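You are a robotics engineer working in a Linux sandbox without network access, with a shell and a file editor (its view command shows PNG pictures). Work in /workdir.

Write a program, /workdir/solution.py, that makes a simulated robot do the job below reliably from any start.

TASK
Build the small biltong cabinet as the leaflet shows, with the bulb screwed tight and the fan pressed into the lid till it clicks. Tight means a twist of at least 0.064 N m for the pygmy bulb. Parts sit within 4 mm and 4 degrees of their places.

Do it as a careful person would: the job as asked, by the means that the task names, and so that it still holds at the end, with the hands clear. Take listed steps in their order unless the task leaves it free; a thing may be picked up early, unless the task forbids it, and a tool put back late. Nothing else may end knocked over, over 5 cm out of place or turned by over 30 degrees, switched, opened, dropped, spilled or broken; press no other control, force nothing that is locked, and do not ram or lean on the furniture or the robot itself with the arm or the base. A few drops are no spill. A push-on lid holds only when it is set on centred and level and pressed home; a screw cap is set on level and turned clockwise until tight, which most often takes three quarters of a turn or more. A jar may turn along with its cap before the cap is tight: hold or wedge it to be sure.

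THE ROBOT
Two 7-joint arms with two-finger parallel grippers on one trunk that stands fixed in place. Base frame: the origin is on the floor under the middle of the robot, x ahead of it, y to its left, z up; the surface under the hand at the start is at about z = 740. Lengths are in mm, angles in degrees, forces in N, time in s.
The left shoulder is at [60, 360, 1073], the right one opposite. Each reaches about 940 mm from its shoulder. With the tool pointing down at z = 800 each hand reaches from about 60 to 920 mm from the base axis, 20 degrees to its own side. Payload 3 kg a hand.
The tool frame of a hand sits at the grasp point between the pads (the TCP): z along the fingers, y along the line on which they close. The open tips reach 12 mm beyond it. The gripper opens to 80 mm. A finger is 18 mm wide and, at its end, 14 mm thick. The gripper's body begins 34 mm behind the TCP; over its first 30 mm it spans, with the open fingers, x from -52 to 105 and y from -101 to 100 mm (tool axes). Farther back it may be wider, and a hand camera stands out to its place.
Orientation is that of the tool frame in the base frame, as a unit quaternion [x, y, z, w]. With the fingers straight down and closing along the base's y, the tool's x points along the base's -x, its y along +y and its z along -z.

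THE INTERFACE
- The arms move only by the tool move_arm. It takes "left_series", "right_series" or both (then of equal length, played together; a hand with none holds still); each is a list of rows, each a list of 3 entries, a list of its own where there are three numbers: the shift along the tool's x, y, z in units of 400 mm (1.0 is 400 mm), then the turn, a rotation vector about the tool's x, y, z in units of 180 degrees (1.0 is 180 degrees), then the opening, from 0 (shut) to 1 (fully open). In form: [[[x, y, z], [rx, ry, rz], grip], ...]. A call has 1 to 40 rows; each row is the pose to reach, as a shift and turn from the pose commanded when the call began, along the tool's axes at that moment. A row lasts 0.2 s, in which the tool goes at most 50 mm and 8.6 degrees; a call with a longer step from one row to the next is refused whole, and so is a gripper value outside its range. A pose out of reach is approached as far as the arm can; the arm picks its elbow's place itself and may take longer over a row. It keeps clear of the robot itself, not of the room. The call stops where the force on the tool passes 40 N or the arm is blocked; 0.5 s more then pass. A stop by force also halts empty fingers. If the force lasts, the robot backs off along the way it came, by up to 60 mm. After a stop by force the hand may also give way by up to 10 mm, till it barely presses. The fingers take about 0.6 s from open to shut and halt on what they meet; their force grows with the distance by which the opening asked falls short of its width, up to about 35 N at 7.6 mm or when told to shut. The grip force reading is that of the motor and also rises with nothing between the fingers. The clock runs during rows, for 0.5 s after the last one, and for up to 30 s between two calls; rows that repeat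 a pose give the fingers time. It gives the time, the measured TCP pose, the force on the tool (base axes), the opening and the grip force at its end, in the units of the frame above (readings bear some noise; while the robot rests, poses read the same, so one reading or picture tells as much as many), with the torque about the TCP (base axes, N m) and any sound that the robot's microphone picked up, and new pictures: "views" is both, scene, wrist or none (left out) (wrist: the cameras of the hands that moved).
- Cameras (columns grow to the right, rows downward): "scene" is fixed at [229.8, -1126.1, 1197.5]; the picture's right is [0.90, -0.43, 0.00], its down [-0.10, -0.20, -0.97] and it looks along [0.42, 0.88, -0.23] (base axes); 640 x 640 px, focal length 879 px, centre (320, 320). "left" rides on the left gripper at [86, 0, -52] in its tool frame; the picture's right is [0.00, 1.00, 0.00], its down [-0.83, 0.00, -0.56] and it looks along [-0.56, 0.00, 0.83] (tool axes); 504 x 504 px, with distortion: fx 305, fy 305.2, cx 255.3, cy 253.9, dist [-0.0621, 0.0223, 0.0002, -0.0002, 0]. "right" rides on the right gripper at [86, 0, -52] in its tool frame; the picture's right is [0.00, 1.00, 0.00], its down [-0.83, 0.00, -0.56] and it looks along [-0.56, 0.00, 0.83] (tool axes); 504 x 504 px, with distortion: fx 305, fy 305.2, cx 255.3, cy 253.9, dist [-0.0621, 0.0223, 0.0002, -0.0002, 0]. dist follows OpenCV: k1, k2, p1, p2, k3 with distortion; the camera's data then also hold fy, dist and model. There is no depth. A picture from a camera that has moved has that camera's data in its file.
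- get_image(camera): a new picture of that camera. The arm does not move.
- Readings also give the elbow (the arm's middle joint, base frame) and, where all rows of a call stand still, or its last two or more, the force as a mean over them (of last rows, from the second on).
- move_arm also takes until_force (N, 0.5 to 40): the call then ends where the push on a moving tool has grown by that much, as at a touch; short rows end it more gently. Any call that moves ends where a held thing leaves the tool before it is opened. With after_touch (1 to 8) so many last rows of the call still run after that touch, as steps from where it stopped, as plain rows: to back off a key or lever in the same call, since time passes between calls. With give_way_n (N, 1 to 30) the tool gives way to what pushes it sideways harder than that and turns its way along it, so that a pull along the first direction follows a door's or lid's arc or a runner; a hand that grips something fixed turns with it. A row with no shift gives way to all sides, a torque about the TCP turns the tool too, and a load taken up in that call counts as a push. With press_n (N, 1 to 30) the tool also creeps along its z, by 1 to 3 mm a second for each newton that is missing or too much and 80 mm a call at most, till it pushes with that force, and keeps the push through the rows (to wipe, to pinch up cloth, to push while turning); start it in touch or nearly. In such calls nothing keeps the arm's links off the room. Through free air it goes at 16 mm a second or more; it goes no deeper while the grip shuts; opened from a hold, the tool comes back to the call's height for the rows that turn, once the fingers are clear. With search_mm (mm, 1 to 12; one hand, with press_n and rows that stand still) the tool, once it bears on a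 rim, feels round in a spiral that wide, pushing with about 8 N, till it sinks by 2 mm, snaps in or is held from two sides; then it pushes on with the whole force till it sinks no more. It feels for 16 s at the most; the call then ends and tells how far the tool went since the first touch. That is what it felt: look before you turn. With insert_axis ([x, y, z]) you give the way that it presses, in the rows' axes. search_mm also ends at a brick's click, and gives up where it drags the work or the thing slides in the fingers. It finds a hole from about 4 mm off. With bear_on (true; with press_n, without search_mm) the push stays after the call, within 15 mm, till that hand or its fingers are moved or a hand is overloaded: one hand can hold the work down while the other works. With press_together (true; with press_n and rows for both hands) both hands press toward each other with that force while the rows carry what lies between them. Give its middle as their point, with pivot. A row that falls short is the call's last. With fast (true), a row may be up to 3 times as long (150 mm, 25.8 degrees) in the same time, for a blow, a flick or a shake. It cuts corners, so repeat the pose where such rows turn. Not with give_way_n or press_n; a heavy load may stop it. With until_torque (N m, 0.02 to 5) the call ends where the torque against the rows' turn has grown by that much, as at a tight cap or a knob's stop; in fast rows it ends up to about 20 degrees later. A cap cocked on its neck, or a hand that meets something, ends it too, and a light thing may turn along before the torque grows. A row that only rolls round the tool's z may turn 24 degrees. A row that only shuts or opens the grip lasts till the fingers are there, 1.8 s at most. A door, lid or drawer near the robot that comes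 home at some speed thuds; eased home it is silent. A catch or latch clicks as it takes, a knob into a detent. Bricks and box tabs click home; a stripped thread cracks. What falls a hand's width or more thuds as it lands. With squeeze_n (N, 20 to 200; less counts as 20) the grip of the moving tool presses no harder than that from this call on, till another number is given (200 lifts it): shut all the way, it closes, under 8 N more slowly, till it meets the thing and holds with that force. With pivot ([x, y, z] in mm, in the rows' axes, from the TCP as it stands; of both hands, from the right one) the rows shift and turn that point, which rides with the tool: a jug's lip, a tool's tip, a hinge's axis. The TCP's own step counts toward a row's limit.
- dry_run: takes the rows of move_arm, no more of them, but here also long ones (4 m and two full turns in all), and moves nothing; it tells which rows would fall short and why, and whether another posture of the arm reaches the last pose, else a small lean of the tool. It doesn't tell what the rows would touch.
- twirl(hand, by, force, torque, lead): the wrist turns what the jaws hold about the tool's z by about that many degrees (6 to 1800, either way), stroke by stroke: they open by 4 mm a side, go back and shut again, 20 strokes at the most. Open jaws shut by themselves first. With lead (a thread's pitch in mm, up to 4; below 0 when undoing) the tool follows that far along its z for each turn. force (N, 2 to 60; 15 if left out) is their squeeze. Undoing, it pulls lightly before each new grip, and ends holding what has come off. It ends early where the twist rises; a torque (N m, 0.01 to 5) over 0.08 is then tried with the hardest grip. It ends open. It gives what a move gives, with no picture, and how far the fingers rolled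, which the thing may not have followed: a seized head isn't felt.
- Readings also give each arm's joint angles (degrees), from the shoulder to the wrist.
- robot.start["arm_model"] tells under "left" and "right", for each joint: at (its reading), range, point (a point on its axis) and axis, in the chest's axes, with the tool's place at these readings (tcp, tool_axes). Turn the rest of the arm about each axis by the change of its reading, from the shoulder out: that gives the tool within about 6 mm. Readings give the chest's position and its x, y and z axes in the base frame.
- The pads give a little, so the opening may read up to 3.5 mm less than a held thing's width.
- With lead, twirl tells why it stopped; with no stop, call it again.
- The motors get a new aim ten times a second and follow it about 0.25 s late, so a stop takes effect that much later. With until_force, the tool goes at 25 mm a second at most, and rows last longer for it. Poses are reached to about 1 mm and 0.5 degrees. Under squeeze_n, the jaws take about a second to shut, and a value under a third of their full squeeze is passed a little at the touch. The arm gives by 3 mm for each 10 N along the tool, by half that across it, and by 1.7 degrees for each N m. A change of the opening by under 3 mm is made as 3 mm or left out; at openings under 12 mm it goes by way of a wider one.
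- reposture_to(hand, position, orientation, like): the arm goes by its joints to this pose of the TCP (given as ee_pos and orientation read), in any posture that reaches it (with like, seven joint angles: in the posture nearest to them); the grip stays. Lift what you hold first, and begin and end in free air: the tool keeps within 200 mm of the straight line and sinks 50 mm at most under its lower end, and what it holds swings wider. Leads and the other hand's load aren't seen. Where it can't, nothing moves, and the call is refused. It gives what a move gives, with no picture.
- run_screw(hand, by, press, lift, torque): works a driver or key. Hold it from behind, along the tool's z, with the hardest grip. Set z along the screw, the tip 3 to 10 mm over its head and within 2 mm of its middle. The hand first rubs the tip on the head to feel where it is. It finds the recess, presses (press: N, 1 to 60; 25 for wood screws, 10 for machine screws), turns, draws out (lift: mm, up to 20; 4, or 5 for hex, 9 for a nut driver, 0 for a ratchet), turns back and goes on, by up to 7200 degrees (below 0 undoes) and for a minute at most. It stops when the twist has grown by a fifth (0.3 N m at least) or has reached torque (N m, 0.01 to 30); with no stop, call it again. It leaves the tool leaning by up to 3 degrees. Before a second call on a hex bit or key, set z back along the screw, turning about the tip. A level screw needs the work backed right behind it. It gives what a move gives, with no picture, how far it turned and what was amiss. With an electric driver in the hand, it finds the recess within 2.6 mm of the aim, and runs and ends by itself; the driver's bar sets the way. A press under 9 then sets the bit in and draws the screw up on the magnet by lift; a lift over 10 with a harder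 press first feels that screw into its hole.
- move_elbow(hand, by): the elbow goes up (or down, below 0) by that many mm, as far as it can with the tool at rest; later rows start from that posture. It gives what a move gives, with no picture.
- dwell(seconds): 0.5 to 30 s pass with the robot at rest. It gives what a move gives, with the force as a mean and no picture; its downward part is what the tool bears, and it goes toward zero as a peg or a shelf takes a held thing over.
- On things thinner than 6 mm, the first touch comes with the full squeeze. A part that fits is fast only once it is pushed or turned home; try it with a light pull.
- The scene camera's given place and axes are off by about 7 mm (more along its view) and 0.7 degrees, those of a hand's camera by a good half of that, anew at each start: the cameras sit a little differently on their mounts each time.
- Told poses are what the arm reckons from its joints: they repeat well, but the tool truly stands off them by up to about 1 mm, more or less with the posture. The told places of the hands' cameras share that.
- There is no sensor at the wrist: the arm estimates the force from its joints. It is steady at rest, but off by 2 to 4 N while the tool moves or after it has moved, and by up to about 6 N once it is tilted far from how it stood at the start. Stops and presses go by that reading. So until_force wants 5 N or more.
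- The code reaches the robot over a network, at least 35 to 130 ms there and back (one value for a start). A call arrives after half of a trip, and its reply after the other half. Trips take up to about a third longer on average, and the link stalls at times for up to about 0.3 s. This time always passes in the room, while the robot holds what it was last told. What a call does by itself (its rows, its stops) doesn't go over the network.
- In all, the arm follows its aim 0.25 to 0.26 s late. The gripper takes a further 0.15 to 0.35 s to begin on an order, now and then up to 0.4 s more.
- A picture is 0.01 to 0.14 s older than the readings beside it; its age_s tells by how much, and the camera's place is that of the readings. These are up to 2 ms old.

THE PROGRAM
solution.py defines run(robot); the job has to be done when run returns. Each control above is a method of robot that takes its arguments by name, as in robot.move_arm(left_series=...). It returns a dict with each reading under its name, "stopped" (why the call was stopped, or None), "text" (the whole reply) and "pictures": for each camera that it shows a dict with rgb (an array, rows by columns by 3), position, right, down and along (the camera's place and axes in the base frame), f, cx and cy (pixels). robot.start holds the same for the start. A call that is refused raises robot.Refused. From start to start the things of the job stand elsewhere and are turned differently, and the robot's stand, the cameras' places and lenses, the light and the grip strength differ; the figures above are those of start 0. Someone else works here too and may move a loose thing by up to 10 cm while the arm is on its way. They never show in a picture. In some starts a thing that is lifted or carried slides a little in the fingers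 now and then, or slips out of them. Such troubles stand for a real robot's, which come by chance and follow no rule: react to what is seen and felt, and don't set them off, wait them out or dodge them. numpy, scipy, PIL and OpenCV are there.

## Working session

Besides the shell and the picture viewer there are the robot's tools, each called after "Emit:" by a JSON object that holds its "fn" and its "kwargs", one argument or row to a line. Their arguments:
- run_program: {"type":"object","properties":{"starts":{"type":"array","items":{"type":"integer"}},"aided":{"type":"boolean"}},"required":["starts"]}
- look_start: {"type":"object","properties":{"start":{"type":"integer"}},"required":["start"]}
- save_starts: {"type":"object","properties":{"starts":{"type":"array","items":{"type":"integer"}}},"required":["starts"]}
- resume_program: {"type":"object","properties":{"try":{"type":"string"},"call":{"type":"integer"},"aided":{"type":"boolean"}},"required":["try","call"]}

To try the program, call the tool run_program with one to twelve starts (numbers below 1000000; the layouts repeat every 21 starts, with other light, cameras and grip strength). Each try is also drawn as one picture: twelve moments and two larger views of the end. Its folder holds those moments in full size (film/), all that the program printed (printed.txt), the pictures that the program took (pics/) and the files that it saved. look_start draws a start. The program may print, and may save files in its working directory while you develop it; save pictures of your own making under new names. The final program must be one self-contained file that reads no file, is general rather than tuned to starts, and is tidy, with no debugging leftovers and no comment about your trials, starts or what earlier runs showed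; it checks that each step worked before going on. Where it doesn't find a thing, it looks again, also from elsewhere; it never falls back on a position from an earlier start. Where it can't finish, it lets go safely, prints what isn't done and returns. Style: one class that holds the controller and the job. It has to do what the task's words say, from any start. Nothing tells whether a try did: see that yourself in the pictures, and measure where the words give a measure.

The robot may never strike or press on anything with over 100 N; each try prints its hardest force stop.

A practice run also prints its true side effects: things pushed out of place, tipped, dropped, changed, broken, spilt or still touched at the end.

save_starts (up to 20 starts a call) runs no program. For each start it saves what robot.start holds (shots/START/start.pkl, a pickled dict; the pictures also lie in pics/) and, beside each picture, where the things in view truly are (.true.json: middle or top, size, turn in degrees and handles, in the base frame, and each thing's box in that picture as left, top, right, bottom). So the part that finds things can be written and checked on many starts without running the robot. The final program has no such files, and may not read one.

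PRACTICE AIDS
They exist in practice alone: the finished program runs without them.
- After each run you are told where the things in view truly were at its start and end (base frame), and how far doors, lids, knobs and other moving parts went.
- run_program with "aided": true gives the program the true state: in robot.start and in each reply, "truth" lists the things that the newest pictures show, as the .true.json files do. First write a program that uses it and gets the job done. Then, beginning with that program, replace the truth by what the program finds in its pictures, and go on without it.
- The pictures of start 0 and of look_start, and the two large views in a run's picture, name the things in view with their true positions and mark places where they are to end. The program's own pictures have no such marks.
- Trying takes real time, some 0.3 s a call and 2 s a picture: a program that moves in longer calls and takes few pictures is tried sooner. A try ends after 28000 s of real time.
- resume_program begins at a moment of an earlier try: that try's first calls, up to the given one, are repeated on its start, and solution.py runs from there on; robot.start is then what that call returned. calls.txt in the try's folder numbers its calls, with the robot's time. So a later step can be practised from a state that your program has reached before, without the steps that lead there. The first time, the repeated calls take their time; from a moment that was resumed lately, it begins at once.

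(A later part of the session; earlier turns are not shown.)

```bash
cd /workdir; for i in 4 5 6 7 8 9 10 11 12 13 14 15; do echo "=== e$i"; cat dev/e$i.py; done | head -520
```

```text
=== e4
def run(robot):
    x = X(robot); x.grip['right']=0
    x.last = robot.twirl(hand='right', by=280, force=15, torque=0.03, lead=2.8); x.extra(); x.tr('pygmy bulb', cam='right')
    for tq in (0.03,0.04,0.05,0.064,0.08,0.1,0.12,0.15,0.2,0.3,0.5):
        print('torque',tq)
        x.last = robot.twirl(hand='right', by=90, force=15, torque=tq, lead=2.8); print('   ',x.last['t'],x.last['text'].split('chest axes')[1].split('\n')[2:]); x.tr('pygmy bulb', cam='right')
        print([(t['centre'],t['yaw']) for t in x.truth if t['name']=='cabinet base'])
=== e5
def run(robot):
    x = X(robot); h='right'
    x.rel(h,[0,0,80],grip=1)
    x.go(h,[650,0,950],down(20))
    c=np.array(x.tr('slotted drip shield')['centre']); x.tr('cabinet base')
    x.look(h,c,200,down(24,10),'sh0')
    x.look(h,c,200,down(24,25),'sh1')
    x.go(h,[700,-50,950],down(24,0))
    x.go(h,[700,-50,950],down(110,0)); x.go(h,[700,-50,950],down(204,0))
    x.snap(h,'fl0')
    for k in range(3):
        a=radial(h,c); p=np.array([c[0],c[1],803.]); t=lean(h,p,a,712,45); R=down(a,t)@FLIP; print('pitch',t)
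        x.go(h,p+[0,0,90],R); x.snap(h,'sh2')
        x.go(h,p+[0,0,35],R); x.snap(h,'sh3')
        x.go(h,p,R,step=10,until_force=8); x.snap(h,'sh4'); x.snap('scene','s4')
        c2=np.array(x.tr('slotted drip shield',cam=h)['centre'])
        if np.linalg.norm(c2-c)<2: break
        x.go(h,p+[0,0,60],R); c=c2
    x.go(h,grip=0,hold=4,squeeze_n=20); x.F(h)
    x.rel(h,[0,0,10],step=3); x.F(h); x.snap(h,'sh5'); x.tr('slotted drip shield',cam=h)
    x.rel(h,[-30,-10,100]); x.snap(h,'sh6')
    R=rz(45-a)@R
    x.go(h,[611,170,925],R); x.snap(h,'sh7'); x.snap('scene','s7'); x.tr('slotted drip shield',cam=h)
=== e6
def run(robot):
    x = X(robot); h='right'; x.grip[h]=0
    x.F(h)
    R=x.pose(h)[1]
    b=fitbase(x.snap(h,'b'),h,[611,170,774.3,-5])
    for off in ([0,0],[1.5,0],[0,-2.5],[-3.5,0],[0,0]):
        print('OFFSET',off)
        x.sync(h); x.go(h,[b[0]+off[0],b[1]+off[1],865],R,step=15); x.sync(h); x.go(h,[b[0]+off[0],b[1]+off[1],855],R,step=3)
        x.rel(h,[0,0,-25],step=1.5,until_force=6); x.F(h); x.tr('slotted drip shield',cam=h)
    x.last = robot.move_arm(right_series=[[[0,0,0],[0,0,0],0]]*4, press_n=12, insert_axis=(R.T@[0,0,-1]).tolist()); x.extra(); x.F(h); x.tr('slotted drip shield',cam=h)
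    x.sync(h); x.go(h,grip=1,hold=2); x.rel(h,[0,0,100]); x.tr('slotted drip shield',cam=h)
    x.go(h,[550,-50,1000],down(110)); x.go(h,[550,-150,1000],down(10))
    x.look(h,[700,-150,765],170,down(0,-25),'rod0')
    x.look(h,[700,-150,765],170,down(90,10),'rod1')
    x.look(h,[746,0,765],130,down(20,-10),'fan0')
    x.look(h,[746,0,755],150,down(20,30),'fan1')
    x.go(h,[700,-150,950],down(10))
    x.look(h,[883,-187,765],200,down(10,10),'lid0')
    x.look(h,[883,-187,765],150,down(10,10),'lid1')
    x.go(h,[450,-350,1050],down(0))
    h='left'
    x.go(h,[600,385,1050],down(0))
    x.look(h,[738,385,941],130,down(0,-15),'po0')
    x.look(h,[738,385,941],160,down(0,0),'po1')
    x.look(h,[770,385,850],300,down(0,10),'po2')
    x.go(h,[600,500,1050],down(0))
    x.look(h,[690,555,850],230,down(0,30),'pa0')
    x.go(h,[600,500,1050],down(0))
    x.look(h,[750,555,916],180,down(0,0),'pa1')
    x.look(h,[750,555,916],220,down(-90,0),'pa2')
    x.look(h,[780,555,916],220,down(-60,10),'pa3')
    x.go(h,[650,400,1050],down(0))
=== e7
def posts(x):
    r = x.r.get_image(camera='scene')
    for t in r['truth']:
        if 'post' in t['name'] or 'base' in t['name'] or 'panel' in t['name']: print('   T', t['name'], t['centre'], t['yaw'], t['tilt'], t['foot_top_z'])
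def run(robot):
    x = X(robot); h='left'
    x.F(h)
    pic=x.look(h,[611,170,775],260,down(-20,-20),'b0')
    b=fitbase(pic,h,[611,170,774.3,-5])
    print(pic['truth'][0].keys())
    x.go(h,[650,350,1050],down(0))
    socks=[place(np.array([[a*60,c*85,0.]]),b)[0] for a,c in ((1,-1),(-1,-1),(1,1),(-1,1))]
    for k,(P,off) in enumerate((((738,353),(0,0)),((738,417),(2,-1)))):
        x.go(h,[P[0],P[1],990],down(0),grip=0.55); x.fine(h,[P[0],P[1],960],down(0))
        x.go(h,[P[0],P[1],918],down(0),step=15); x.snap(h,f'pre{k}')
        x.go(h,grip=0,hold=3,squeeze_n=200); x.F(h)
        x.rel(h,[0,0,50],step=10); x.F(h); x.snap(h,f'held{k}')
        x.rel(h,[0,0,80])
        S=socks[k]+[off[0],off[1],0]; R=down(b[3])
        x.go(h,[S[0],S[1],1048],R)
        x.go(h,[S[0],S[1],775+172+8],R,step=25); x.fine(h,[S[0],S[1],775+172+8],R)
        x.snap(h,f'over{k}'); posts(x); print('SOCK',socks[k]); x.F(h)
        x.rel(h,[0,0,-35],step=1.5,until_force=6); x.F(h); posts(x)
        x.last=robot.move_arm(left_series=[[[0,0,0],[0,0,0],0]]*4,press_n=20,search_mm=5); x.extra(); x.F(h); posts(x)
        x.snap(h,f'in{k}')
        x.sync(h); x.go(h,grip=0.55,hold=3); posts(x); x.rel(h,[0,0,100]); posts(x)
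        x.snap(h,f'out{k}')
=== e8
import vis
np.set_printoptions(precision=2,suppress=True)
def mv(x,h,ds,R=None,**kw):
    """rows: cumulative world shifts from the commanded pose"""
    R=x.pose(h)[1]
    rows=[[(R.T@np.array(d,float)/400).tolist(),[0,0,0],x.grip[h]] for d in ds]
    x.last=x.r.move_arm(**{h+'_series':rows},**kw); return x.last
def run(robot):
    x = X(robot); h='left'; x.grip[h]=0
    b=[610.04,169.49,774.3,-5.44]
    def gap(r):
        v=vis.view(r['pictures'][h],h); q,B,g=vis.footgap(v,b,(1,-1))
        print('   gap',g,'inhand',q.x,'tcp',v.tp,'F',r[h+'_ft_force'],r[h+'_ft_torque'],'t',r['t']); return g
    g=gap(mv(x,h,[[0,0,3],[0,0,0],[0,0,-3],[0,0,-5]],views='wrist'))
    for want in ([0,0],[0,0],[0.4,0],[0.8,0],[1.2,0],[-0.4,0],[-0.8,0],[-1.2,0],[0,0.4],[0,0.8],[0,1.2],[0,-0.4],[0,-0.8],[0,-1.2],[0,0]):
        print('WANT',want)
        d=np.r_[np.array(want)-g[:2],2.0-g[2]]
        g=gap(mv(x,h,[d+[0,0,z] for z in (6,10,7,4,2,0)],views='wrist'))
        g=gap(mv(x,h,[[0,0,-z] for z in (1.5,3,4,4)],views='wrist'))
        mv(x,h,[[0,0,z] for z in (2,4)]); g=g*[1,1,0]+[0,0,2]
    # lag test
    x.sync(h); x.go(h,x.cmd[h][0]+[0,0,100]); x.F(h); x.go(h,x.cmd[h][0]+[75,330,0]); x.F(h); x.go(h,x.cmd[h][0]+[-75,-330,0]); x.F(h)
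=== e9
def run(robot):
    x = X(robot); h='left'; x.grip[h]=0
    b=np.array([610.04,169.49,774.3,-5.44]); R=down(b[3])
    for n,(P,k) in enumerate(((None,(1,-1)),((738,417),(-1,-1)),((802,353),(1,1)),((802,417),(-1,1)))):
        S=place(np.array([k[0]*60,k[1]*85,0.]),b)
        if P:
            to(x,h,[P[0],P[1],1030],down(0),grip=0.55); to(x,h,[P[0],P[1],965],down(0),step=25)
            to(x,h,[P[0],P[1],918.5],down(0),step=15); to(x,h,None,grip=0,hold=2)
            mv(x,h,[[0,0,z] for z in (8,20,40,70,110,150,190,212)]); print(x.last[h+'_ee_pos'])
            to(x,h,[S[0],S[1],1130],R); to(x,h,[S[0],S[1],985],R)
        to(x,h,[S[0],S[1],962],R,step=6)
        r=mv(x,h,[[0,0,z] for z in (6,10,7,4,2,0)],views='wrist')
        for t in range(5):
            v=vis.view(keep(r,h,f'p{n}_{t}'),h); q,B,g=vis.footgap(v,b,k); print(n,'gap',g,q.x,B.x)
            d=-g; d[2]=0
            r=mv(x,h,[d+[0,0,z] for z in (6,10,6,2,-2,-6,-9,-g[2]+1,-g[2]-1,-g[2]-3,-g[2]-3.5)])
            z=r[h+'_ee_pos'][2]; print('   depth',v.tp[2]-z-g[2],r[h+'_ft_force'])
            if v.tp[2]-z-g[2]>2: break
            r=mv(x,h,[[0,0,z] for z in (8,16,24,28,24,21,18)],views='wrist')
        r=mv(x,h,[[0,0,-z] for z in np.arange(2,28,2)],until_force=7); print('   seat',r[h+'_ee_pos'],r[h+'_ft_force'],r['stopped'])
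        to(x,h,None,grip=0.5,hold=2); mv(x,h,[[0,0,z] for z in (10,25,50,80,100)])
    truth(x,'post','base')
    x.look(h,[610,170,945],230,down(0,-20),'tops0')
    x.look(h,[610,170,945],230,down(-90,-20),'tops1')
    to(x,h,[650,400,1050],down(0))
    x.look(h,[750,555,916],150,down(90,-10),'rack0')
    to(x,h,[690,539.5,1000],down(90),grip=0.4); to(x,h,[690,539.5,940],down(90),step=25); x.snap(h,'prepanel')
    to(x,h,[690,539.5,894],down(90),step=15,say=True); x.snap(h,'prepanel1'); to(x,h,None,grip=0,hold=2,say=True)
    mv(x,h,[[0,0,z] for z in (8,20,40,70,110,150,190,216)]); x.snap(h,'panel0'); x.F(h); truth(x,'panel')
    C=place(np.array([-15.5,-85,0.]),b)
    to(x,h,[C[0],C[1],1110],R,say=True); to(x,h,[C[0],C[1],1103],R,say=True); x.snap(h,'panel1'); truth(x,'panel')
=== e10
def pgap(v,b,w,off,near):
    q=vis.fitpanel(v,w,off)
    S=place(np.array([near[0]*60,near[1]*85,170.5]),b)
    T=vis.fittop(v,[*S,b[3]],[(q.top+q.R[:,2]*84,q.R,np.array([w+1,3,85.]))])
    corner=q.foot+q.R[:,0]*w
    g=(corner-(T.x[:3]-5*v.tR[:,0]))
    yaw=(np.degrees(np.arctan2(q.R[1,0],q.R[0,0]))-b[3]+45)%90-45
    print('   gap',g,'yaw',round(yaw,2),'tilt',np.degrees(q.R[2,:2]),'inhand',q.x,'post',T.x-[*S,b[3]])
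    return g,yaw
def run(robot):
    x = X(robot); h='left'; x.grip[h]=0
    b=np.array([610.04,169.8,774.3,-5.42]); R=down(b[3])
    to(x,h,x.pose(h)[0]+[0,0,-6],R)
    r=mv(x,h,[[0,0,z] for z in (6,10,7,4,2,0)],views='wrist')
    for n,want in enumerate(([0,0],[0,0.8],[0,1.3],[0,1.8],[0,-0.8],[0,-1.3],[0,-1.8],[1.5,0],[2.2,0],[-1.5,0],[-2.2,0],[0,0])):
        print('WANT',want)
        v=vis.view(keep(r,h,f'h{n}'),h); g,yaw=pgap(v,b,55,15.5,(-1,-1))
        d=np.r_[np.array(want)-g[:2],4-g[2]]
        r=mv(x,h,[d+[0,0,z] for z in (6,10,7,4,2,0)],views='wrist')
        v=vis.view(r['pictures'][h],h); g,yaw=pgap(v,b,55,15.5,(-1,-1))
        r=mv(x,h,[[0,0,-z] for z in (2,4,g[2]+1.5,g[2]+3,g[2]+3)])
        print('   depth',round(v.tp[2]-r[h+'_ee_pos'][2]-g[2],1),r[h+'_ft_force'],r[h+'_ft_torque'])
        if n<11: r=mv(x,h,[[0,0,z] for z in (3,8,14,11,9)],views='wrist')
    if v.tp[2]-r[h+'_ee_pos'][2]-g[2]>2:
        r=mv(x,h,[[0,0,-z] for z in np.arange(4,158,4)],until_force=8); print('   down',r[h+'_ee_pos'],r[h+'_ft_force'],r['stopped'])
        r=mv(x,h,[[0,0,-z] for z in np.arange(2,20,2)],until_force=8); print('   seat',r[h+'_ee_pos'],r[h+'_ft_force'],r['stopped'])
        truth(x,'post','end panel'); x.snap(h,'seated')
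        to(x,h,None,grip=0.3,hold=2); mv(x,h,[[0,0,z] for z in (10,25,50,80,100)]); truth(x,'post','end panel'); x.snap(h,'done')
=== e11
def run(robot):
    x = X(robot); h='left'; x.grip[h]=0.3
    b=np.array([610.04,169.8,774.3,-5.42])
    for n,(px,w,off,C,yaw,near,pitch) in enumerate(((870,80,45,(60,0),-90,(1,1),7),),2):
        Rp=down(90); Rg=ry(-pitch)@Rp
        P=np.array([px,555-off,893.5])
        if pitch:
            to(x,h,[650,350,1040],down(0),grip=0.4); to(x,h,[750,450,1040],Rg); to(x,h,[830,P[1],980],Rg,say=True); x.snap(h,f'rack{n}')
            to(x,h,P+[-2,0,40],Rg,say=True)
        else:
            to(x,h,[700,450,1050],Rp,grip=0.4); to(x,h,P+[0,0,90],Rp);x.snap(h,f'rack{n}'); to(x,h,P+[0,0,45],Rp,step=25)
        to(x,h,P,Rg,step=15,say=True); x.snap(h,f'pre{n}'); to(x,h,None,grip=0,hold=2,say=True); x.snap(h,f'shut{n}'); truth(x,'panel')
        mv(x,h,[[0,0,z] for z in (4,8,14,20,30,40)]); x.F(h); x.snap(h,f'lift{n}'); truth(x,'panel')
        if pitch: to(x,h,[750,P[1],1000],Rp,say=True); to(x,h,[700,P[1],1110],Rp)
        else: mv(x,h,[[-z/5,0,z] for z in (30,70,110,150,176)])
        v=vis.view(x.snap(h,f'held{n}'),h); q=vis.fitpanel(v,w,off); print('inhand',q.x,np.median(abs(q.r)),q.r[-18:])
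        R=down(b[3]+yaw); T=place(np.array([*C,0.]),b)+R[:,0]*off
        to(x,h,[650,350,1110],down(0)); to(x,h,[T[0],T[1],1110],R,say=True); to(x,h,[T[0],T[1],1100],R)
        r=mv(x,h,[[0,0,z] for z in (6,10,7,4,2,0)],views='wrist')
        for t in range(4):
            v=vis.view(keep(r,h,f'h{n}_{t}'),h); p,Rq=vis.heldpose(v,q.x,np.array([-off,0,-22.5]))
            S=place(np.array([near[0]*60,near[1]*85,170.5]),b)
            Tp=vis.fittop(v,[*S,b[3]],[(p+Rq[:,2]*84,Rq,np.array([w+1,3,85.]))])
            g=p+Rq[:,2]*168+Rq[:,0]*w-(Tp.x[:3]-5*v.tR[:,0]); print('gap',g,Tp.x-[*S,b[3]],(np.degrees(np.arctan2(Rq[1,0],Rq[0,0]))-b[3]+45)%90-45)
            d=-g; d[2]=0
            r=mv(x,h,[d+[0,0,z] for z in (6,10,6,2,-2,-g[2]+1,-g[2]-1,-g[2]-3,-g[2]-3.5)])
            z=r[h+'_ee_pos'][2]; print('   depth',v.tp[2]-z-g[2],r[h+'_ft_force'])
            if v.tp[2]-z-g[2]>2: break
            r=mv(x,h,[[0,0,z] for z in (8,16,20,16,13,10)],views='wrist')
        else: return
        r=mv(x,h,[[0,0,-z] for z in np.arange(4,158,4)],until_force=8); print('   down',r[h+'_ee_pos'],r[h+'_ft_force'],r['stopped'])
        r=mv(x,h,[[0,0,-z] for z in np.arange(2,20,2)],until_force=8); print('   seat',r[h+'_ee_pos'],r[h+'_ft_force'],r['stopped'])
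        to(x,h,None,grip=0.3,hold=2); mv(x,h,[[0,0,z] for z in (10,25,50,80,100)]); truth(x,'post','panel')
    x.look(h,[610,170,945],230,down(0,-20),'tops0')
    to(x,h,[450,550,1050],down(0))
=== e12
def run(robot):
    x = X(robot); h='left'; x.grip[h]=0
    b=np.array([610.04,169.8,774.3,-5.42]); w,off=80,45; near,far=(1,1),(1,-1); o=np.array([-off,0,-22.5])
    nom=lambda k:np.r_[place(np.array([k[0]*60,k[1]*85,170.5]),b),b[3]]
    r=cyc(x,h,[30,0,-10],views='wrist'); v=vis.view(keep(r,h,'side'),h)
    q=vis.fitpanel(v,w,off); print('inhand',q.x)
    A,B=(vis.fittop(v,nom(k),[(q.top+q.R[:,2]*84,q.R,np.array([w+1,3,85.]))]).x for k in (near,far)); print(A-nom(near),B-nom(far))
    span=(B-A)[:3]; u=-span/np.linalg.norm(span); side=np.cross([0,0,1],u)
    for t in range(6):
        p,Rq=vis.heldpose(v,q.x,o)
        A=vis.fittop(v,A,[(p+Rq[:,2]*84,Rq,np.array([w+1,3,85.]))]).x
        foot=p+Rq[:,2]*168; mid=A[:3]+span/2
        e=[(foot+s*w*Rq[:,0]-mid)@side for s in (1,-1)]; al=(foot-mid)@u; hz=foot[2]-mid[2]
        want=np.array([u,np.cross([0,0,-1],u),[0,0,-1]]).T; rot=np.degrees(Rot.from_matrix(want@Rq.T).as_rotvec())
        print('across',np.array(e),'along',round(al,2),'h',round(hz,2),'rot',rot)
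        if max(map(abs,e))<0.5 and abs(al)<0.8 and hz<6: break
        rot[:2]*=np.abs(rot[:2])>0.35
        d=mid+[0,0,4]-(v.tp+vis.rv(rot)@(foot-v.tp))
        r=cyc(x,h,d,rot,views='wrist'); v=vis.view(keep(r,h,f'h{t}'),h)
    r=mv(x,h,[[0,0,-z] for z in (2,4,hz+1.5,hz+3,hz+4.5,hz+4.5)],views='wrist'); v2=vis.view(keep(r,h,'probe'),h)
    print('depth',v.tp[2]-v2.tp[2]-hz,r[h+'_ft_force'],r[h+'_ft_torque'],vis.fitpanel(v2,w,off,x0=q.x).x-q.x)
    r=mv(x,h,[[0,0,-z] for z in np.arange(4,158,4)],until_force=8); print('   down',r[h+'_ee_pos'],r[h+'_ft_force'],r['stopped'])
    r=mv(x,h,[[0,0,-z] for z in np.arange(2,20,2)],until_force=8); print('   seat',r[h+'_ee_pos'],r[h+'_ft_force'],r['stopped'])
    to(x,h,None,grip=0.3,hold=2); mv(x,h,[[0,0,z] for z in (10,25,50,80,100)]); truth(x,'post','panel')
    to(x,h,[500,450,1050],down(0)); to(x,h,[400,500,1000],down(0))
    h='right'
    for n,(px,sx) in enumerate(((660,31),(694,0),(730,-31))):
        to(x,h,[px,-150,1000],down(0),grip=0.28,say=True); to(x,h,[px,-150,900],down(90)); x.snap(h,f"rods{n}"); to(x,h,[px,-150,795],down(90),step=25,say=True); x.snap(h,f'prerod{n}')
        to(x,h,[px,-150,766],down(90),step=8,say=True);  to(x,h,None,grip=0,hold=2,say=True,squeeze_n=200); x.snap(h,f'shut{n}')
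        mv(x,h,[[0,0,z] for z in (8,20,50,90,130,170,210)]); x.snap(h,f'rod{n}'); truth(x,'rod')
        T=place(np.array([sx,0,0.]),b)+[1,0,0]; R=down(90+b[3])
        to(x,h,[T[0],T[1],976],R,say=True); to(x,h,[T[0],T[1],955],R,step=10,say=True); x.snap(h,f'over{n}')
        r=mv(x,h,[[0,0,-z] for z in np.arange(2,32,2)],until_force=6); print('   seat',r[h+'_ee_pos'],r[h+'_ft_force'],r['stopped']); truth(x,'rod')
        to(x,h,None,grip=0.22,hold=2,say=True); mv(x,h,[[0,0,z] for z in (10,25,50,70)]); truth(x,'rod','post','panel')
        to(x,h,[600,-100,1000],down(45))
=== e13
def run(robot):
    x = X(robot); h='right'; x.grip[h]=0.22
    b=np.array([610.04,169.8,774.3,-5.42])
    P=np.array([883,-187,771.5]); yaw=radial(h,P); pit=lean(h,P,yaw); print(yaw,pit); R=down(yaw,pit)
    to(x,h,[750,-187,950],R,grip=1); to(x,h,P+[-20,0,90],R,say=True); x.snap(h,'l0'); to(x,h,P+[0,0,30],R,say=True); x.snap(h,'l1')
    to(x,h,P,R,step=3,until_force=6,say=True); to(x,h,None,grip=0,hold=2,say=True,squeeze_n=200); x.snap(h,'l2')
    mv(x,h,[[0,0,z] for z in (5,12,25,40)]); x.F(h); x.snap(h,'l3'); truth(x,'lid')
    to(x,h,[780,-150,950],R); to(x,h,[620,-150,1050],R,say=True); x.snap(h,'l4'); truth(x,'lid')
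    # tilt to show the underside to the scene camera and the left hand
    to(x,h,[600,-60,1120],rx(60)@R,say=True); x.snap('scene','l5'); truth(x,'lid')
    t=[q for q in x.r.get_image(camera='scene')['truth'] if 'lid' in q['name']][0]['centre']
    x.look('left',t,270,down(-90,45),'l6')
    x.look('left',t,200,down(-90,60),'l7')
    to(x,'left',[450,450,1100],down(-90,30)); to(x,'left',[400,500,1050],down(0))
    to(x,h,[620,-100,1050],R,say=True); truth(x,'lid')
=== e14
def run(robot):
    x = X(robot); h='right'; x.grip[h]=0
    R=x.pose(h)[1]
    to(x,h,[612,20,1020],R); x.snap(h,'a0'); to(x,h,[612,170,1000],R,say=True); to(x,h,[612,170,985],R,step=8,say=True); x.snap(h,'a1'); truth(x,'lid')
    r=mv(x,h,[[0,0,-z] for z in np.arange(1.5,32,1.5)],until_force=9); print('   seat',r[h+'_ee_pos'],r[h+'_ft_force'],r['stopped']); truth(x,'lid')
    to(x,h,None,grip=1,hold=2); mv(x,h,[[0,0,z] for z in (10,25,50,70)]); truth(x,'lid','post'); x.snap(h,'a2')
    to(x,h,[700,-50,1040],down(10),say=True); to(x,h,[746,-2,900],down(-20),say=True); x.snap(h,'f0'); to(x,h,[746,-2,800],down(-20),say=True); x.snap(h,'f1')
    to(x,h,[746,-2,769],down(-20),step=8,say=True); to(x,h,None,grip=0,hold=2,say=True); x.snap(h,'f2')
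    mv(x,h,[[0,0,z] for z in (10,25,50,90,130,170,210,250,270)]); x.snap(h,'f3'); truth(x,'fan')
    to(x,h,[611,170,1039],down(30),say=True); x.snap(h,'f4');  to(x,h,[611,170,1006],down(30),step=8,say=True); x.snap(h,'f5'); truth(x,'fan','lid')
    for k in range(3):
        r=mv(x,h,[[0,0,-z] for z in np.arange(1.5,24,1.5)],until_force=(6,15,28)[k]); print('   seat',r[h+'_ee_pos'],r[h+'_ft_force'],r['stopped']); x.extra(); print([k for k in r if not k.startswith(('left','right'))]); truth(x,'fan','lid')
    x.snap(h,'f6')
    mv(x,h,[[0,0,z] for z in (1,2,3,3)]); x.F(h);  truth(x,'fan','lid'); mv(x,h,[[0,0,-z] for z in (1,2,3,3)])
    to(x,h,None,grip=1,hold=2); mv(x,h,[[0,0,z] for z in (10,25,50,70)]); truth(x,'lid','fan'); x.snap(h,'f7')
    to(x,h,[450,-200,1080],down(0))
=== e15
def run(robot):
    x = X(robot); h='right'; x.grip[h]=0
    cyc(x,h,[-0.7,0,0],[0,0,-4.4]); truth(x,'lid')
    r=mv(x,h,[[0,0,-z] for z in np.arange(1.5,32,1.5)],until_force=9); print('   seat',r[h+'_ee_pos'],r[h+'_ft_force'],r['stopped']); truth(x,'lid')
    to(x,h,None,grip=1,hold=2); mv(x,h,[[0,0,z] for z in (10,25,50,70)]); truth(x,'lid','post'); x.snap(h,'a2')
    Rf=down(-75)
    to(x,h,[700,-50,1040],down(10)); to(x,h,[746,-2,1040],down(100)); Rf=down(135);to(x,h,[746,-2,1040],Rf); to(x,h,[746,-2,800],Rf,say=True); x.snap(h,'f1')
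    to(x,h,[746,-2,769],Rf,step=8,say=True); to(x,h,None,grip=0,hold=2,say=True); x.snap(h,'f2')
    mv(x,h,[[0,0,z] for z in (10,25,50,90,130,170,210,250,270)]); truth(x,'fan','lid')
    to(x,h,[611,170,1039],down(30),say=True); x.snap(h,'f4');  to(x,h,[611,170,1002],down(30),step=8,say=True); x.snap(h,'f5'); truth(x,'fan','lid')
    for k in range(3):
        r=mv(x,h,[[0,0,-z] for z in np.arange(1.5,30,1.5)],until_force=(6,15,28)[k]); print('   seat',r[h+'_ee_pos'],r[h+'_ft_force'],r['stopped']); x.extra(); print([k for k in r if not k.startswith(('left','right'))]); truth(x,'fan','lid')
    x.snap(h,'f6')
    mv(x,h,[[0,0,z] for z in (1,2,3,3)]); x.F(h);  truth(x,'fan','lid'); mv(x,h,[[0,0,-z] for z in (1,2,3,3)])
    to(x,h,None,grip=1,hold=2); mv(x,h,[[0,0,z] for z in (10,25,50,70)]); truth(x,'lid','fan'); x.snap(h,'f7')
    to(x,h,[450,-200,1080],down(0))
```

View /workdir/start0/pics/000_scene.png

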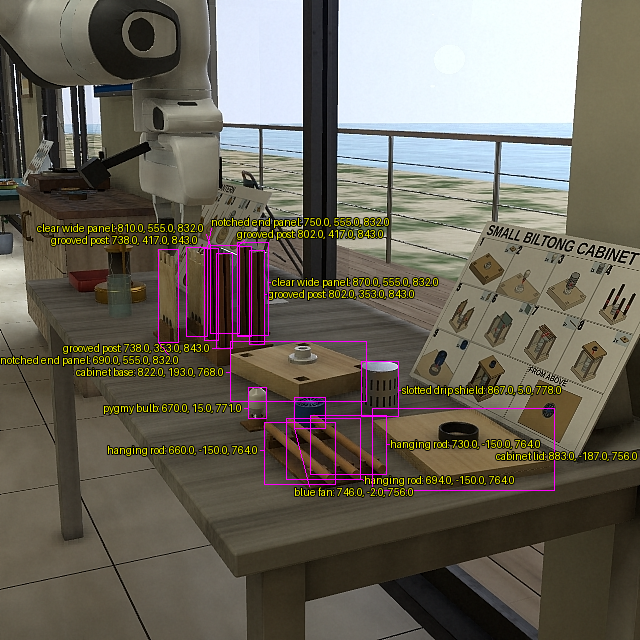

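```bash
cd /workdir; cat dev/e1.py dev/e2.py dev/e3.py; ls runs/020_start0 runs/005_start0; cat runs/020_start0/printed.txt | cut -c1-330 | head -60
```

```text
def run(robot):
    x = X(robot)
    print(robot.start.keys())
    print(robot.start.get('truth'))
    x.go('right', [650,-150,1080], down(0))
    x.look('right', [1030,-170,860], 330, down(0,25), 'leaf')
    x.look('right', [1030,-170,860], 250, down(0,25), 'leaf2')
    x.go('right', [700,-150,1000], down(0))
    x.look('right', [880,-187,760], 260, down(0,-20), 'lid')
    x.look('right', [700,-150,760], 220, down(0,-20), 'rods')
    x.look('right', [720,0,760], 220, down(0,-10), 'bulb')
    x.go('right', [500,-300,1050], down(0))
    x.go('left', [600,500,1100], down(0))
    x.go('left', [700,200,1100], down(0))
    x.look('left', [822,193,770], 270, down(0,-25), 'base')
    x.go('left', [700,200,1100], down(0))
    x.look('left', [770,385,940], 170, down(0,-30), 'posts')
    x.look('left', [780,555,916], 220, down(0,-30), 'panels')
    print(x.last['text'])
def T(x, name, k=0):
    return [t for t in x.r.start['truth'] if t['name']==name][k]
def run(robot):
    x = X(robot)
    b = T(x,'cabinet base'); c = np.array(b['centre']); yaw = b['yaw']+90
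    x.go('right', [450,-350,1050], down(0))
    x.go('left', [550,400,1080], down(0))
    x.go('left', [c[0]-60,c[1],1000], down(yaw))
    x.snap('left','b0')
    x.go('left', [c[0],c[1],860], down(yaw), grip=0.6)
    x.snap('left','b1')
    x.go('left', [c[0],c[1],795], down(yaw), step=20, until_force=10)
    x.snap('left','b2')
    x.go('left', [c[0],c[1],795], down(yaw), grip=0, hold=3)
    print(x.r.dwell(seconds=0.5)['left_ft_force'])
    x.go('left', [c[0],c[1],805], down(yaw), step=3, hold=3)
    x.snap('left','b3'); x.snap('scene','s3')
    x.go('left', [620,170,805], down(0), step=20, ang=3)
    x.go('left', [620,170,794], down(0), step=3, hold=2)
    x.go('left', grip=0.7, hold=2)
    x.go('left', [620,170,860], down(0), grip=1)
    x.snap('left','b4')
    x.look('left', [620,170,770], 230, down(0,-30), 'b5')
    x.look('left', [620,170,770], 150, down(0,-30), 'b6')
    x.look('left', [620,170,770], 230, down(0,20), 'b7')
    x.go('left', [500,400,1080], down(0))
    x.look('left', [780,555,830], 300, down(30,10), 'p0')
    x.go('left', [500,400,1080], down(0))
    x.look('left', [770,385,940], 200, down(0,0), 'p1')
    x.go('left', [680,555,1050], down(0,-5))
    x.snap('left','p2')
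    x.go('left', [500,500,1080], down(0))
def run(robot):
    x = X(robot)
    b = x.tr('cabinet base'); c = np.array(b['centre']); yaw = b['yaw']+90
    x.go('right', [450,-350,1050], down(0))
    x.go('left', [550,400,1080], down(0))
    x.go('left', [c[0]-60,c[1],1000], down(0))
    for k in range(3):
        ry_ = radial('left', c); t = lean('left',[c[0],c[1],797],ry_); R = down(ry_,t); print('pitch',t)
        x.go('left', [c[0],c[1],860], R, grip=0.7)
        x.go('left', [c[0],c[1],797], R, step=20, until_force=10)
        b = x.tr('cabinet base', cam='left'); c2 = np.array(b['centre']); yaw = b['yaw']+90
        if np.linalg.norm(c2-c) < 2: break
        x.go('left', [c[0],c[1],860]); c = c2
    x.go('left', grip=0, hold=3); x.extra()
    x.F('left')
    x.go('left', [c[0],c[1],816], step=5, hold=3); x.F('left')
    x.snap('left','b3'); x.snap('scene','s3'); x.tr('cabinet base')
    R = rz(-yaw)@R
    x.go('left', [610,170,816], R, step=20, ang=3); x.F('left'); x.tr('cabinet base')
    x.go('left', [610,170,796], R, step=5, hold=2); x.F('left')
    x.go('left', grip=0.7, hold=2)
    x.go('left', [610,170,880], grip=1)
    x.tr('cabinet base')
    B = [610,170,775]
    for i,(d,yw,p,r) in enumerate([(170,0,-30,0),(250,0,-30,0),(230,0,0,0),(230,60,0,0),(230,-60,0,0),(230,-90,-15,0),(230,90,-15,0),(330,0,0,0),(330,-90,0,0),(200,0,-20,20),(200,0,-20,-20)]):
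        x.look('left', B, d, down(yw,p,r), f'cl{i}')
    x.fine('left',[610,170,950],down(0))
    for d in ([0.5,0,0],[0.5,0,0],[-0.5,0,0],[0,0.5,0],[0,0.5,0],[0,-0.5,0],[0,0,0.5],[0,0,-0.5],[0.2,0.2,0]):
        x.rel('left', d)
    x.go('left', [450,450,1050], down(0))
    x.go('right', [500,0,1050], down(0))
    for i,(d,yw,p,r) in enumerate([(170,30,-20,0),(250,30,-20,0),(230,0,0,0),(230,60,0,0),(230,-30,0,0),(230,90,-15,0),(230,120,0,0),(330,30,0,0),(230,45,25,0)]):
        x.look('right', B, d, down(yw,p,r), f'cr{i}')
    x.go('right', [670,15,850], down(0), grip=0.6)
    x.go('right', [670,15,786], down(0), step=20, until_force=10)
    x.go('right', grip=0, hold=5, squeeze_n=20); x.extra(); x.F('right')
    x.go('right', [670,15,800], step=3); x.F('right')
    x.go('right', [670,15,870])
    c = x.tr('cabinet base')['centre']
    x.go('right', [c[0],c[1],870])
    x.snap('right','bulb6')
    x.fine('right', [c[0],c[1],848], down(0))
    x.snap('right','bulb7'); x.tr('pygmy bulb'); x.tr('cabinet base')
runs/005_start0:
calls.txt
film
film.png
pics
printed.txt
solution.py
x_b3.pkl
x_b3.png
x_bulb6.pkl
x_bulb6.png
x_bulb7.pkl
x_bulb7.png
x_cl0.pkl
x_cl0.png
x_cl1.pkl
x_cl1.png
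x_cl10.pkl
x_cl10.png
x_cl2.pkl
x_cl2.png
x_cl3.pkl
x_cl3.png
x_cl4.pkl
x_cl4.png
x_cl5.pkl
x_cl5.png
x_cl6.pkl
x_cl6.png
x_cl7.pkl
x_cl7.png
x_cl8.pkl
x_cl8.png
x_cl9.pkl
x_cl9.png
x_cr0.pkl
x_cr0.png
x_cr1.pkl
x_cr1.png
x_cr2.pkl
x_cr2.png
x_cr3.pkl
x_cr3.png
x_cr4.pkl
x_cr4.png
x_cr5.pkl
x_cr5.png
x_cr6.pkl
x_cr6.png
x_cr7.pkl
x_cr7.png
x_cr8.pkl
x_cr8.png
x_s3.pkl
x_s3.png

runs/020_start0:
calls.txt
film
film.png
pics
printed.txt
solution.py
x_a2.pkl
x_a2.png
x_f1.pkl
x_f1.png
x_f2.pkl
x_f2.png
x_f4.pkl
x_f4.png
x_f5.pkl
x_f5.png
x_f6.pkl
x_f6.png
x_f7.pkl
x_f7.png
   T cabinet lid [612.0, 170.0, 969.0] -94.0 0 [953.0, 985.0]
   seat [610.8, 171.0, 969.3] [0.7, 0.5, -1.6] stopped in row 17 (right hand): the force on the tool changed by as much as was asked; the commanded pose now lies on the row's line, as far along as the tool got
   T cabinet lid [611.0, 171.0, 953.0] -95.0 0 [937.0, 969.0]
   T grooved post [543.0, 91.0, 847.0] -94.0 0 [750.0, 945.0]
   T grooved post [663.0, 79.0, 847.0] -95.0 0 [750.0, 945.0]
   T grooved post [559.0, 260.0, 847.0] -95.0 0 [750.0, 945.0]
   T grooved post [678.0, 249.0, 847.0] -95.0 0 [750.0, 945.0]
   T cabinet lid [611.0, 170.0, 953.0] -95.0 0 [937.0, 969.0]
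right t 853.6 at [745.7  -1.7 800.9] err [-0.3  0.3  0.9] [ 0.11 -0.04 -0.39] F [1.0, 0.5, -2.1] T [0.09, 0.06, -0.11] w 79.9 0.0 q [15.0, 64.6, 21.4, 59.9, -22.5, 59.1, -98.1]  
right t 855.1 at [745.8  -2.6 768.4] err [-0.2 -0.6 -0.6] [ 0.11 -0.04  0.08] F [0.6, 0.6, 0.0] T [0.0, -0.08, -0.2] w 79.9 0.1 q [15.6, 68.4, 20.8, 57.7, -23.0, 57.4, -98.7]  
right t 856.9 at [745.9  -2.6 768.4] err [0.1 0.  0. ] [0. 0. 0.] F [0.7, 0.6, 0.0] T [0.02, -0.07, -0.19] w 45.0 35.0 q [15.6, 68.3, 20.8, 57.8, -23.0, 57.4, -98.7]  
   T cabinet lid [611.0, 170.0, 953.0] -95.0 0 [937.0, 969.0]
   T blue fan [746.0, 0.0, 1026.0] -81.0 0 [1010.0, 1042.0]
right t 863.0 at [ 611.7  169.6 1039. ] err [ 0.7 -0.4  0. ] [ 0.14 -0.08  0.38] F [0.0, -1.0, -0.5] T [0.09, -0.07, -0.18] w 45.0 35.4 q [37.5, 46.0, 11.4, 55.0, -8.3, 79.4, 16.6]  
right t 864.7 at [ 611.5  169.4 1001.5] err [ 0.5 -0.6 -0.5] [ 0.19  0.17 -0.2 ] F [0.9, 2.9, 0.9] T [-0.22, 0.09, -0.19] w 45.0 34.7 q [37.1, 46.4, 11.3, 59.8, -8.2, 74.4, 17.3]  
   T cabinet lid [611.0, 170.0, 953.0] -95.0 0 [937.0, 969.0]
   T blue fan [612.0, 169.0, 989.0] 173.0 0 [973.0, 1006.0]
   seat [611.3, 170.0, 983.7] [1.5, 0.5, 0.8] stopped in row 16 (right hand): the force on the tool changed by as much as was asked; the commanded pose now lies on the row's line, as far along as the tool got
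   TXT right joints allow a turn about the tool's z of: [110.0, -240.0]
   TXT stops so far: 1, the hardest at 40 N
   TXT stopped in row 16 (right hand): the force on the tool changed by as much as was asked; the commanded pose now lies on the row's line, as far along as the tool got
['stopped', 'text', 't', 'chest position', 'chest axes', 'stops so far', 'stopped in row 16 (right hand)', 'truth', 'pictures']
   T cabinet lid [611.0, 170.0, 953.0] -95.0 0 [937.0, 969.0]
   T blue fan [611.0, 170.0, 971.0] 173.0 0 [955.0, 988.0]
   seat [611.6, 170.3, 982.6] [0.3, 2.3, -0.8] stopped in row 9 (right hand): the force on the tool changed by as much as was asked; the commanded pose now lies on the row's line, as far along as the tool got
   TXT right joints allow a turn about the tool's z of: [110.0, -240.0]
   TXT heard: snap
   TXT stops so far: 1, the hardest at 40 N
   TXT stopped in row 9 (right hand): the force on the tool changed by as much as was asked; the commanded pose now lies on the row's line, as far along as the tool got
['stopped', 'text', 't', 'chest position', 'chest axes', 'heard', 'stops so far', 'stopped in row 9 (right hand)', 'truth', 'pictures']
   T cabinet lid [612.0, 170.0, 953.0] -95.0 0 [937.0, 969.0]
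   T blue fan [612.0, 170.0, 970.0] 173.0 0 [954.0, 986.0]
   seat [612.0, 170.1, 982.4] [1.4, 1.3, 1.4] stopped in row 15 (right hand): the force on the tool changed by as much as was asked; the commanded pose now lies on the row's line, as far along as the tool got
   TXT right joints allow a turn about the tool's z of: [110.0, -240.0]
   TXT stops so far: 1, the hardest at 40 N
   TXT stopped in row 15 (right hand): the force on the tool changed by as much as was asked; the commanded pose now lies on the row's line, as far along as the tool got
['stopped', 'text', 't', 'chest position', 'chest axes', 'stops so far', 'stopped in row 15 (right hand)', 'truth', 'pictures']
   T cabinet lid [612.0, 170.0, 953.0] -95.0 0 [937.0, 969.0]
   T blue fan [612.0, 170.0, 970.0] 173.0 0 [954.0, 986.0]
   F [1.7, 2.1, -3.8] [-0.11, 0.2, -0.07] [611.2, 169.7, 984.2] 45.0
   T cabinet lid [611.0, 170.0, 955.0] -95.0 1 [938.0, 972.0]
   T blue fan [611.0, 170.0, 972.0] 173.0 1 [956.0, 988.0]
   T cabinet lid [611.0, 169.0, 953.0] -95.0 0 [937.0, 969.0]
   T blue fan [611.0, 169.0, 970.0] 173.0 0 [954.0, 986.0]
```

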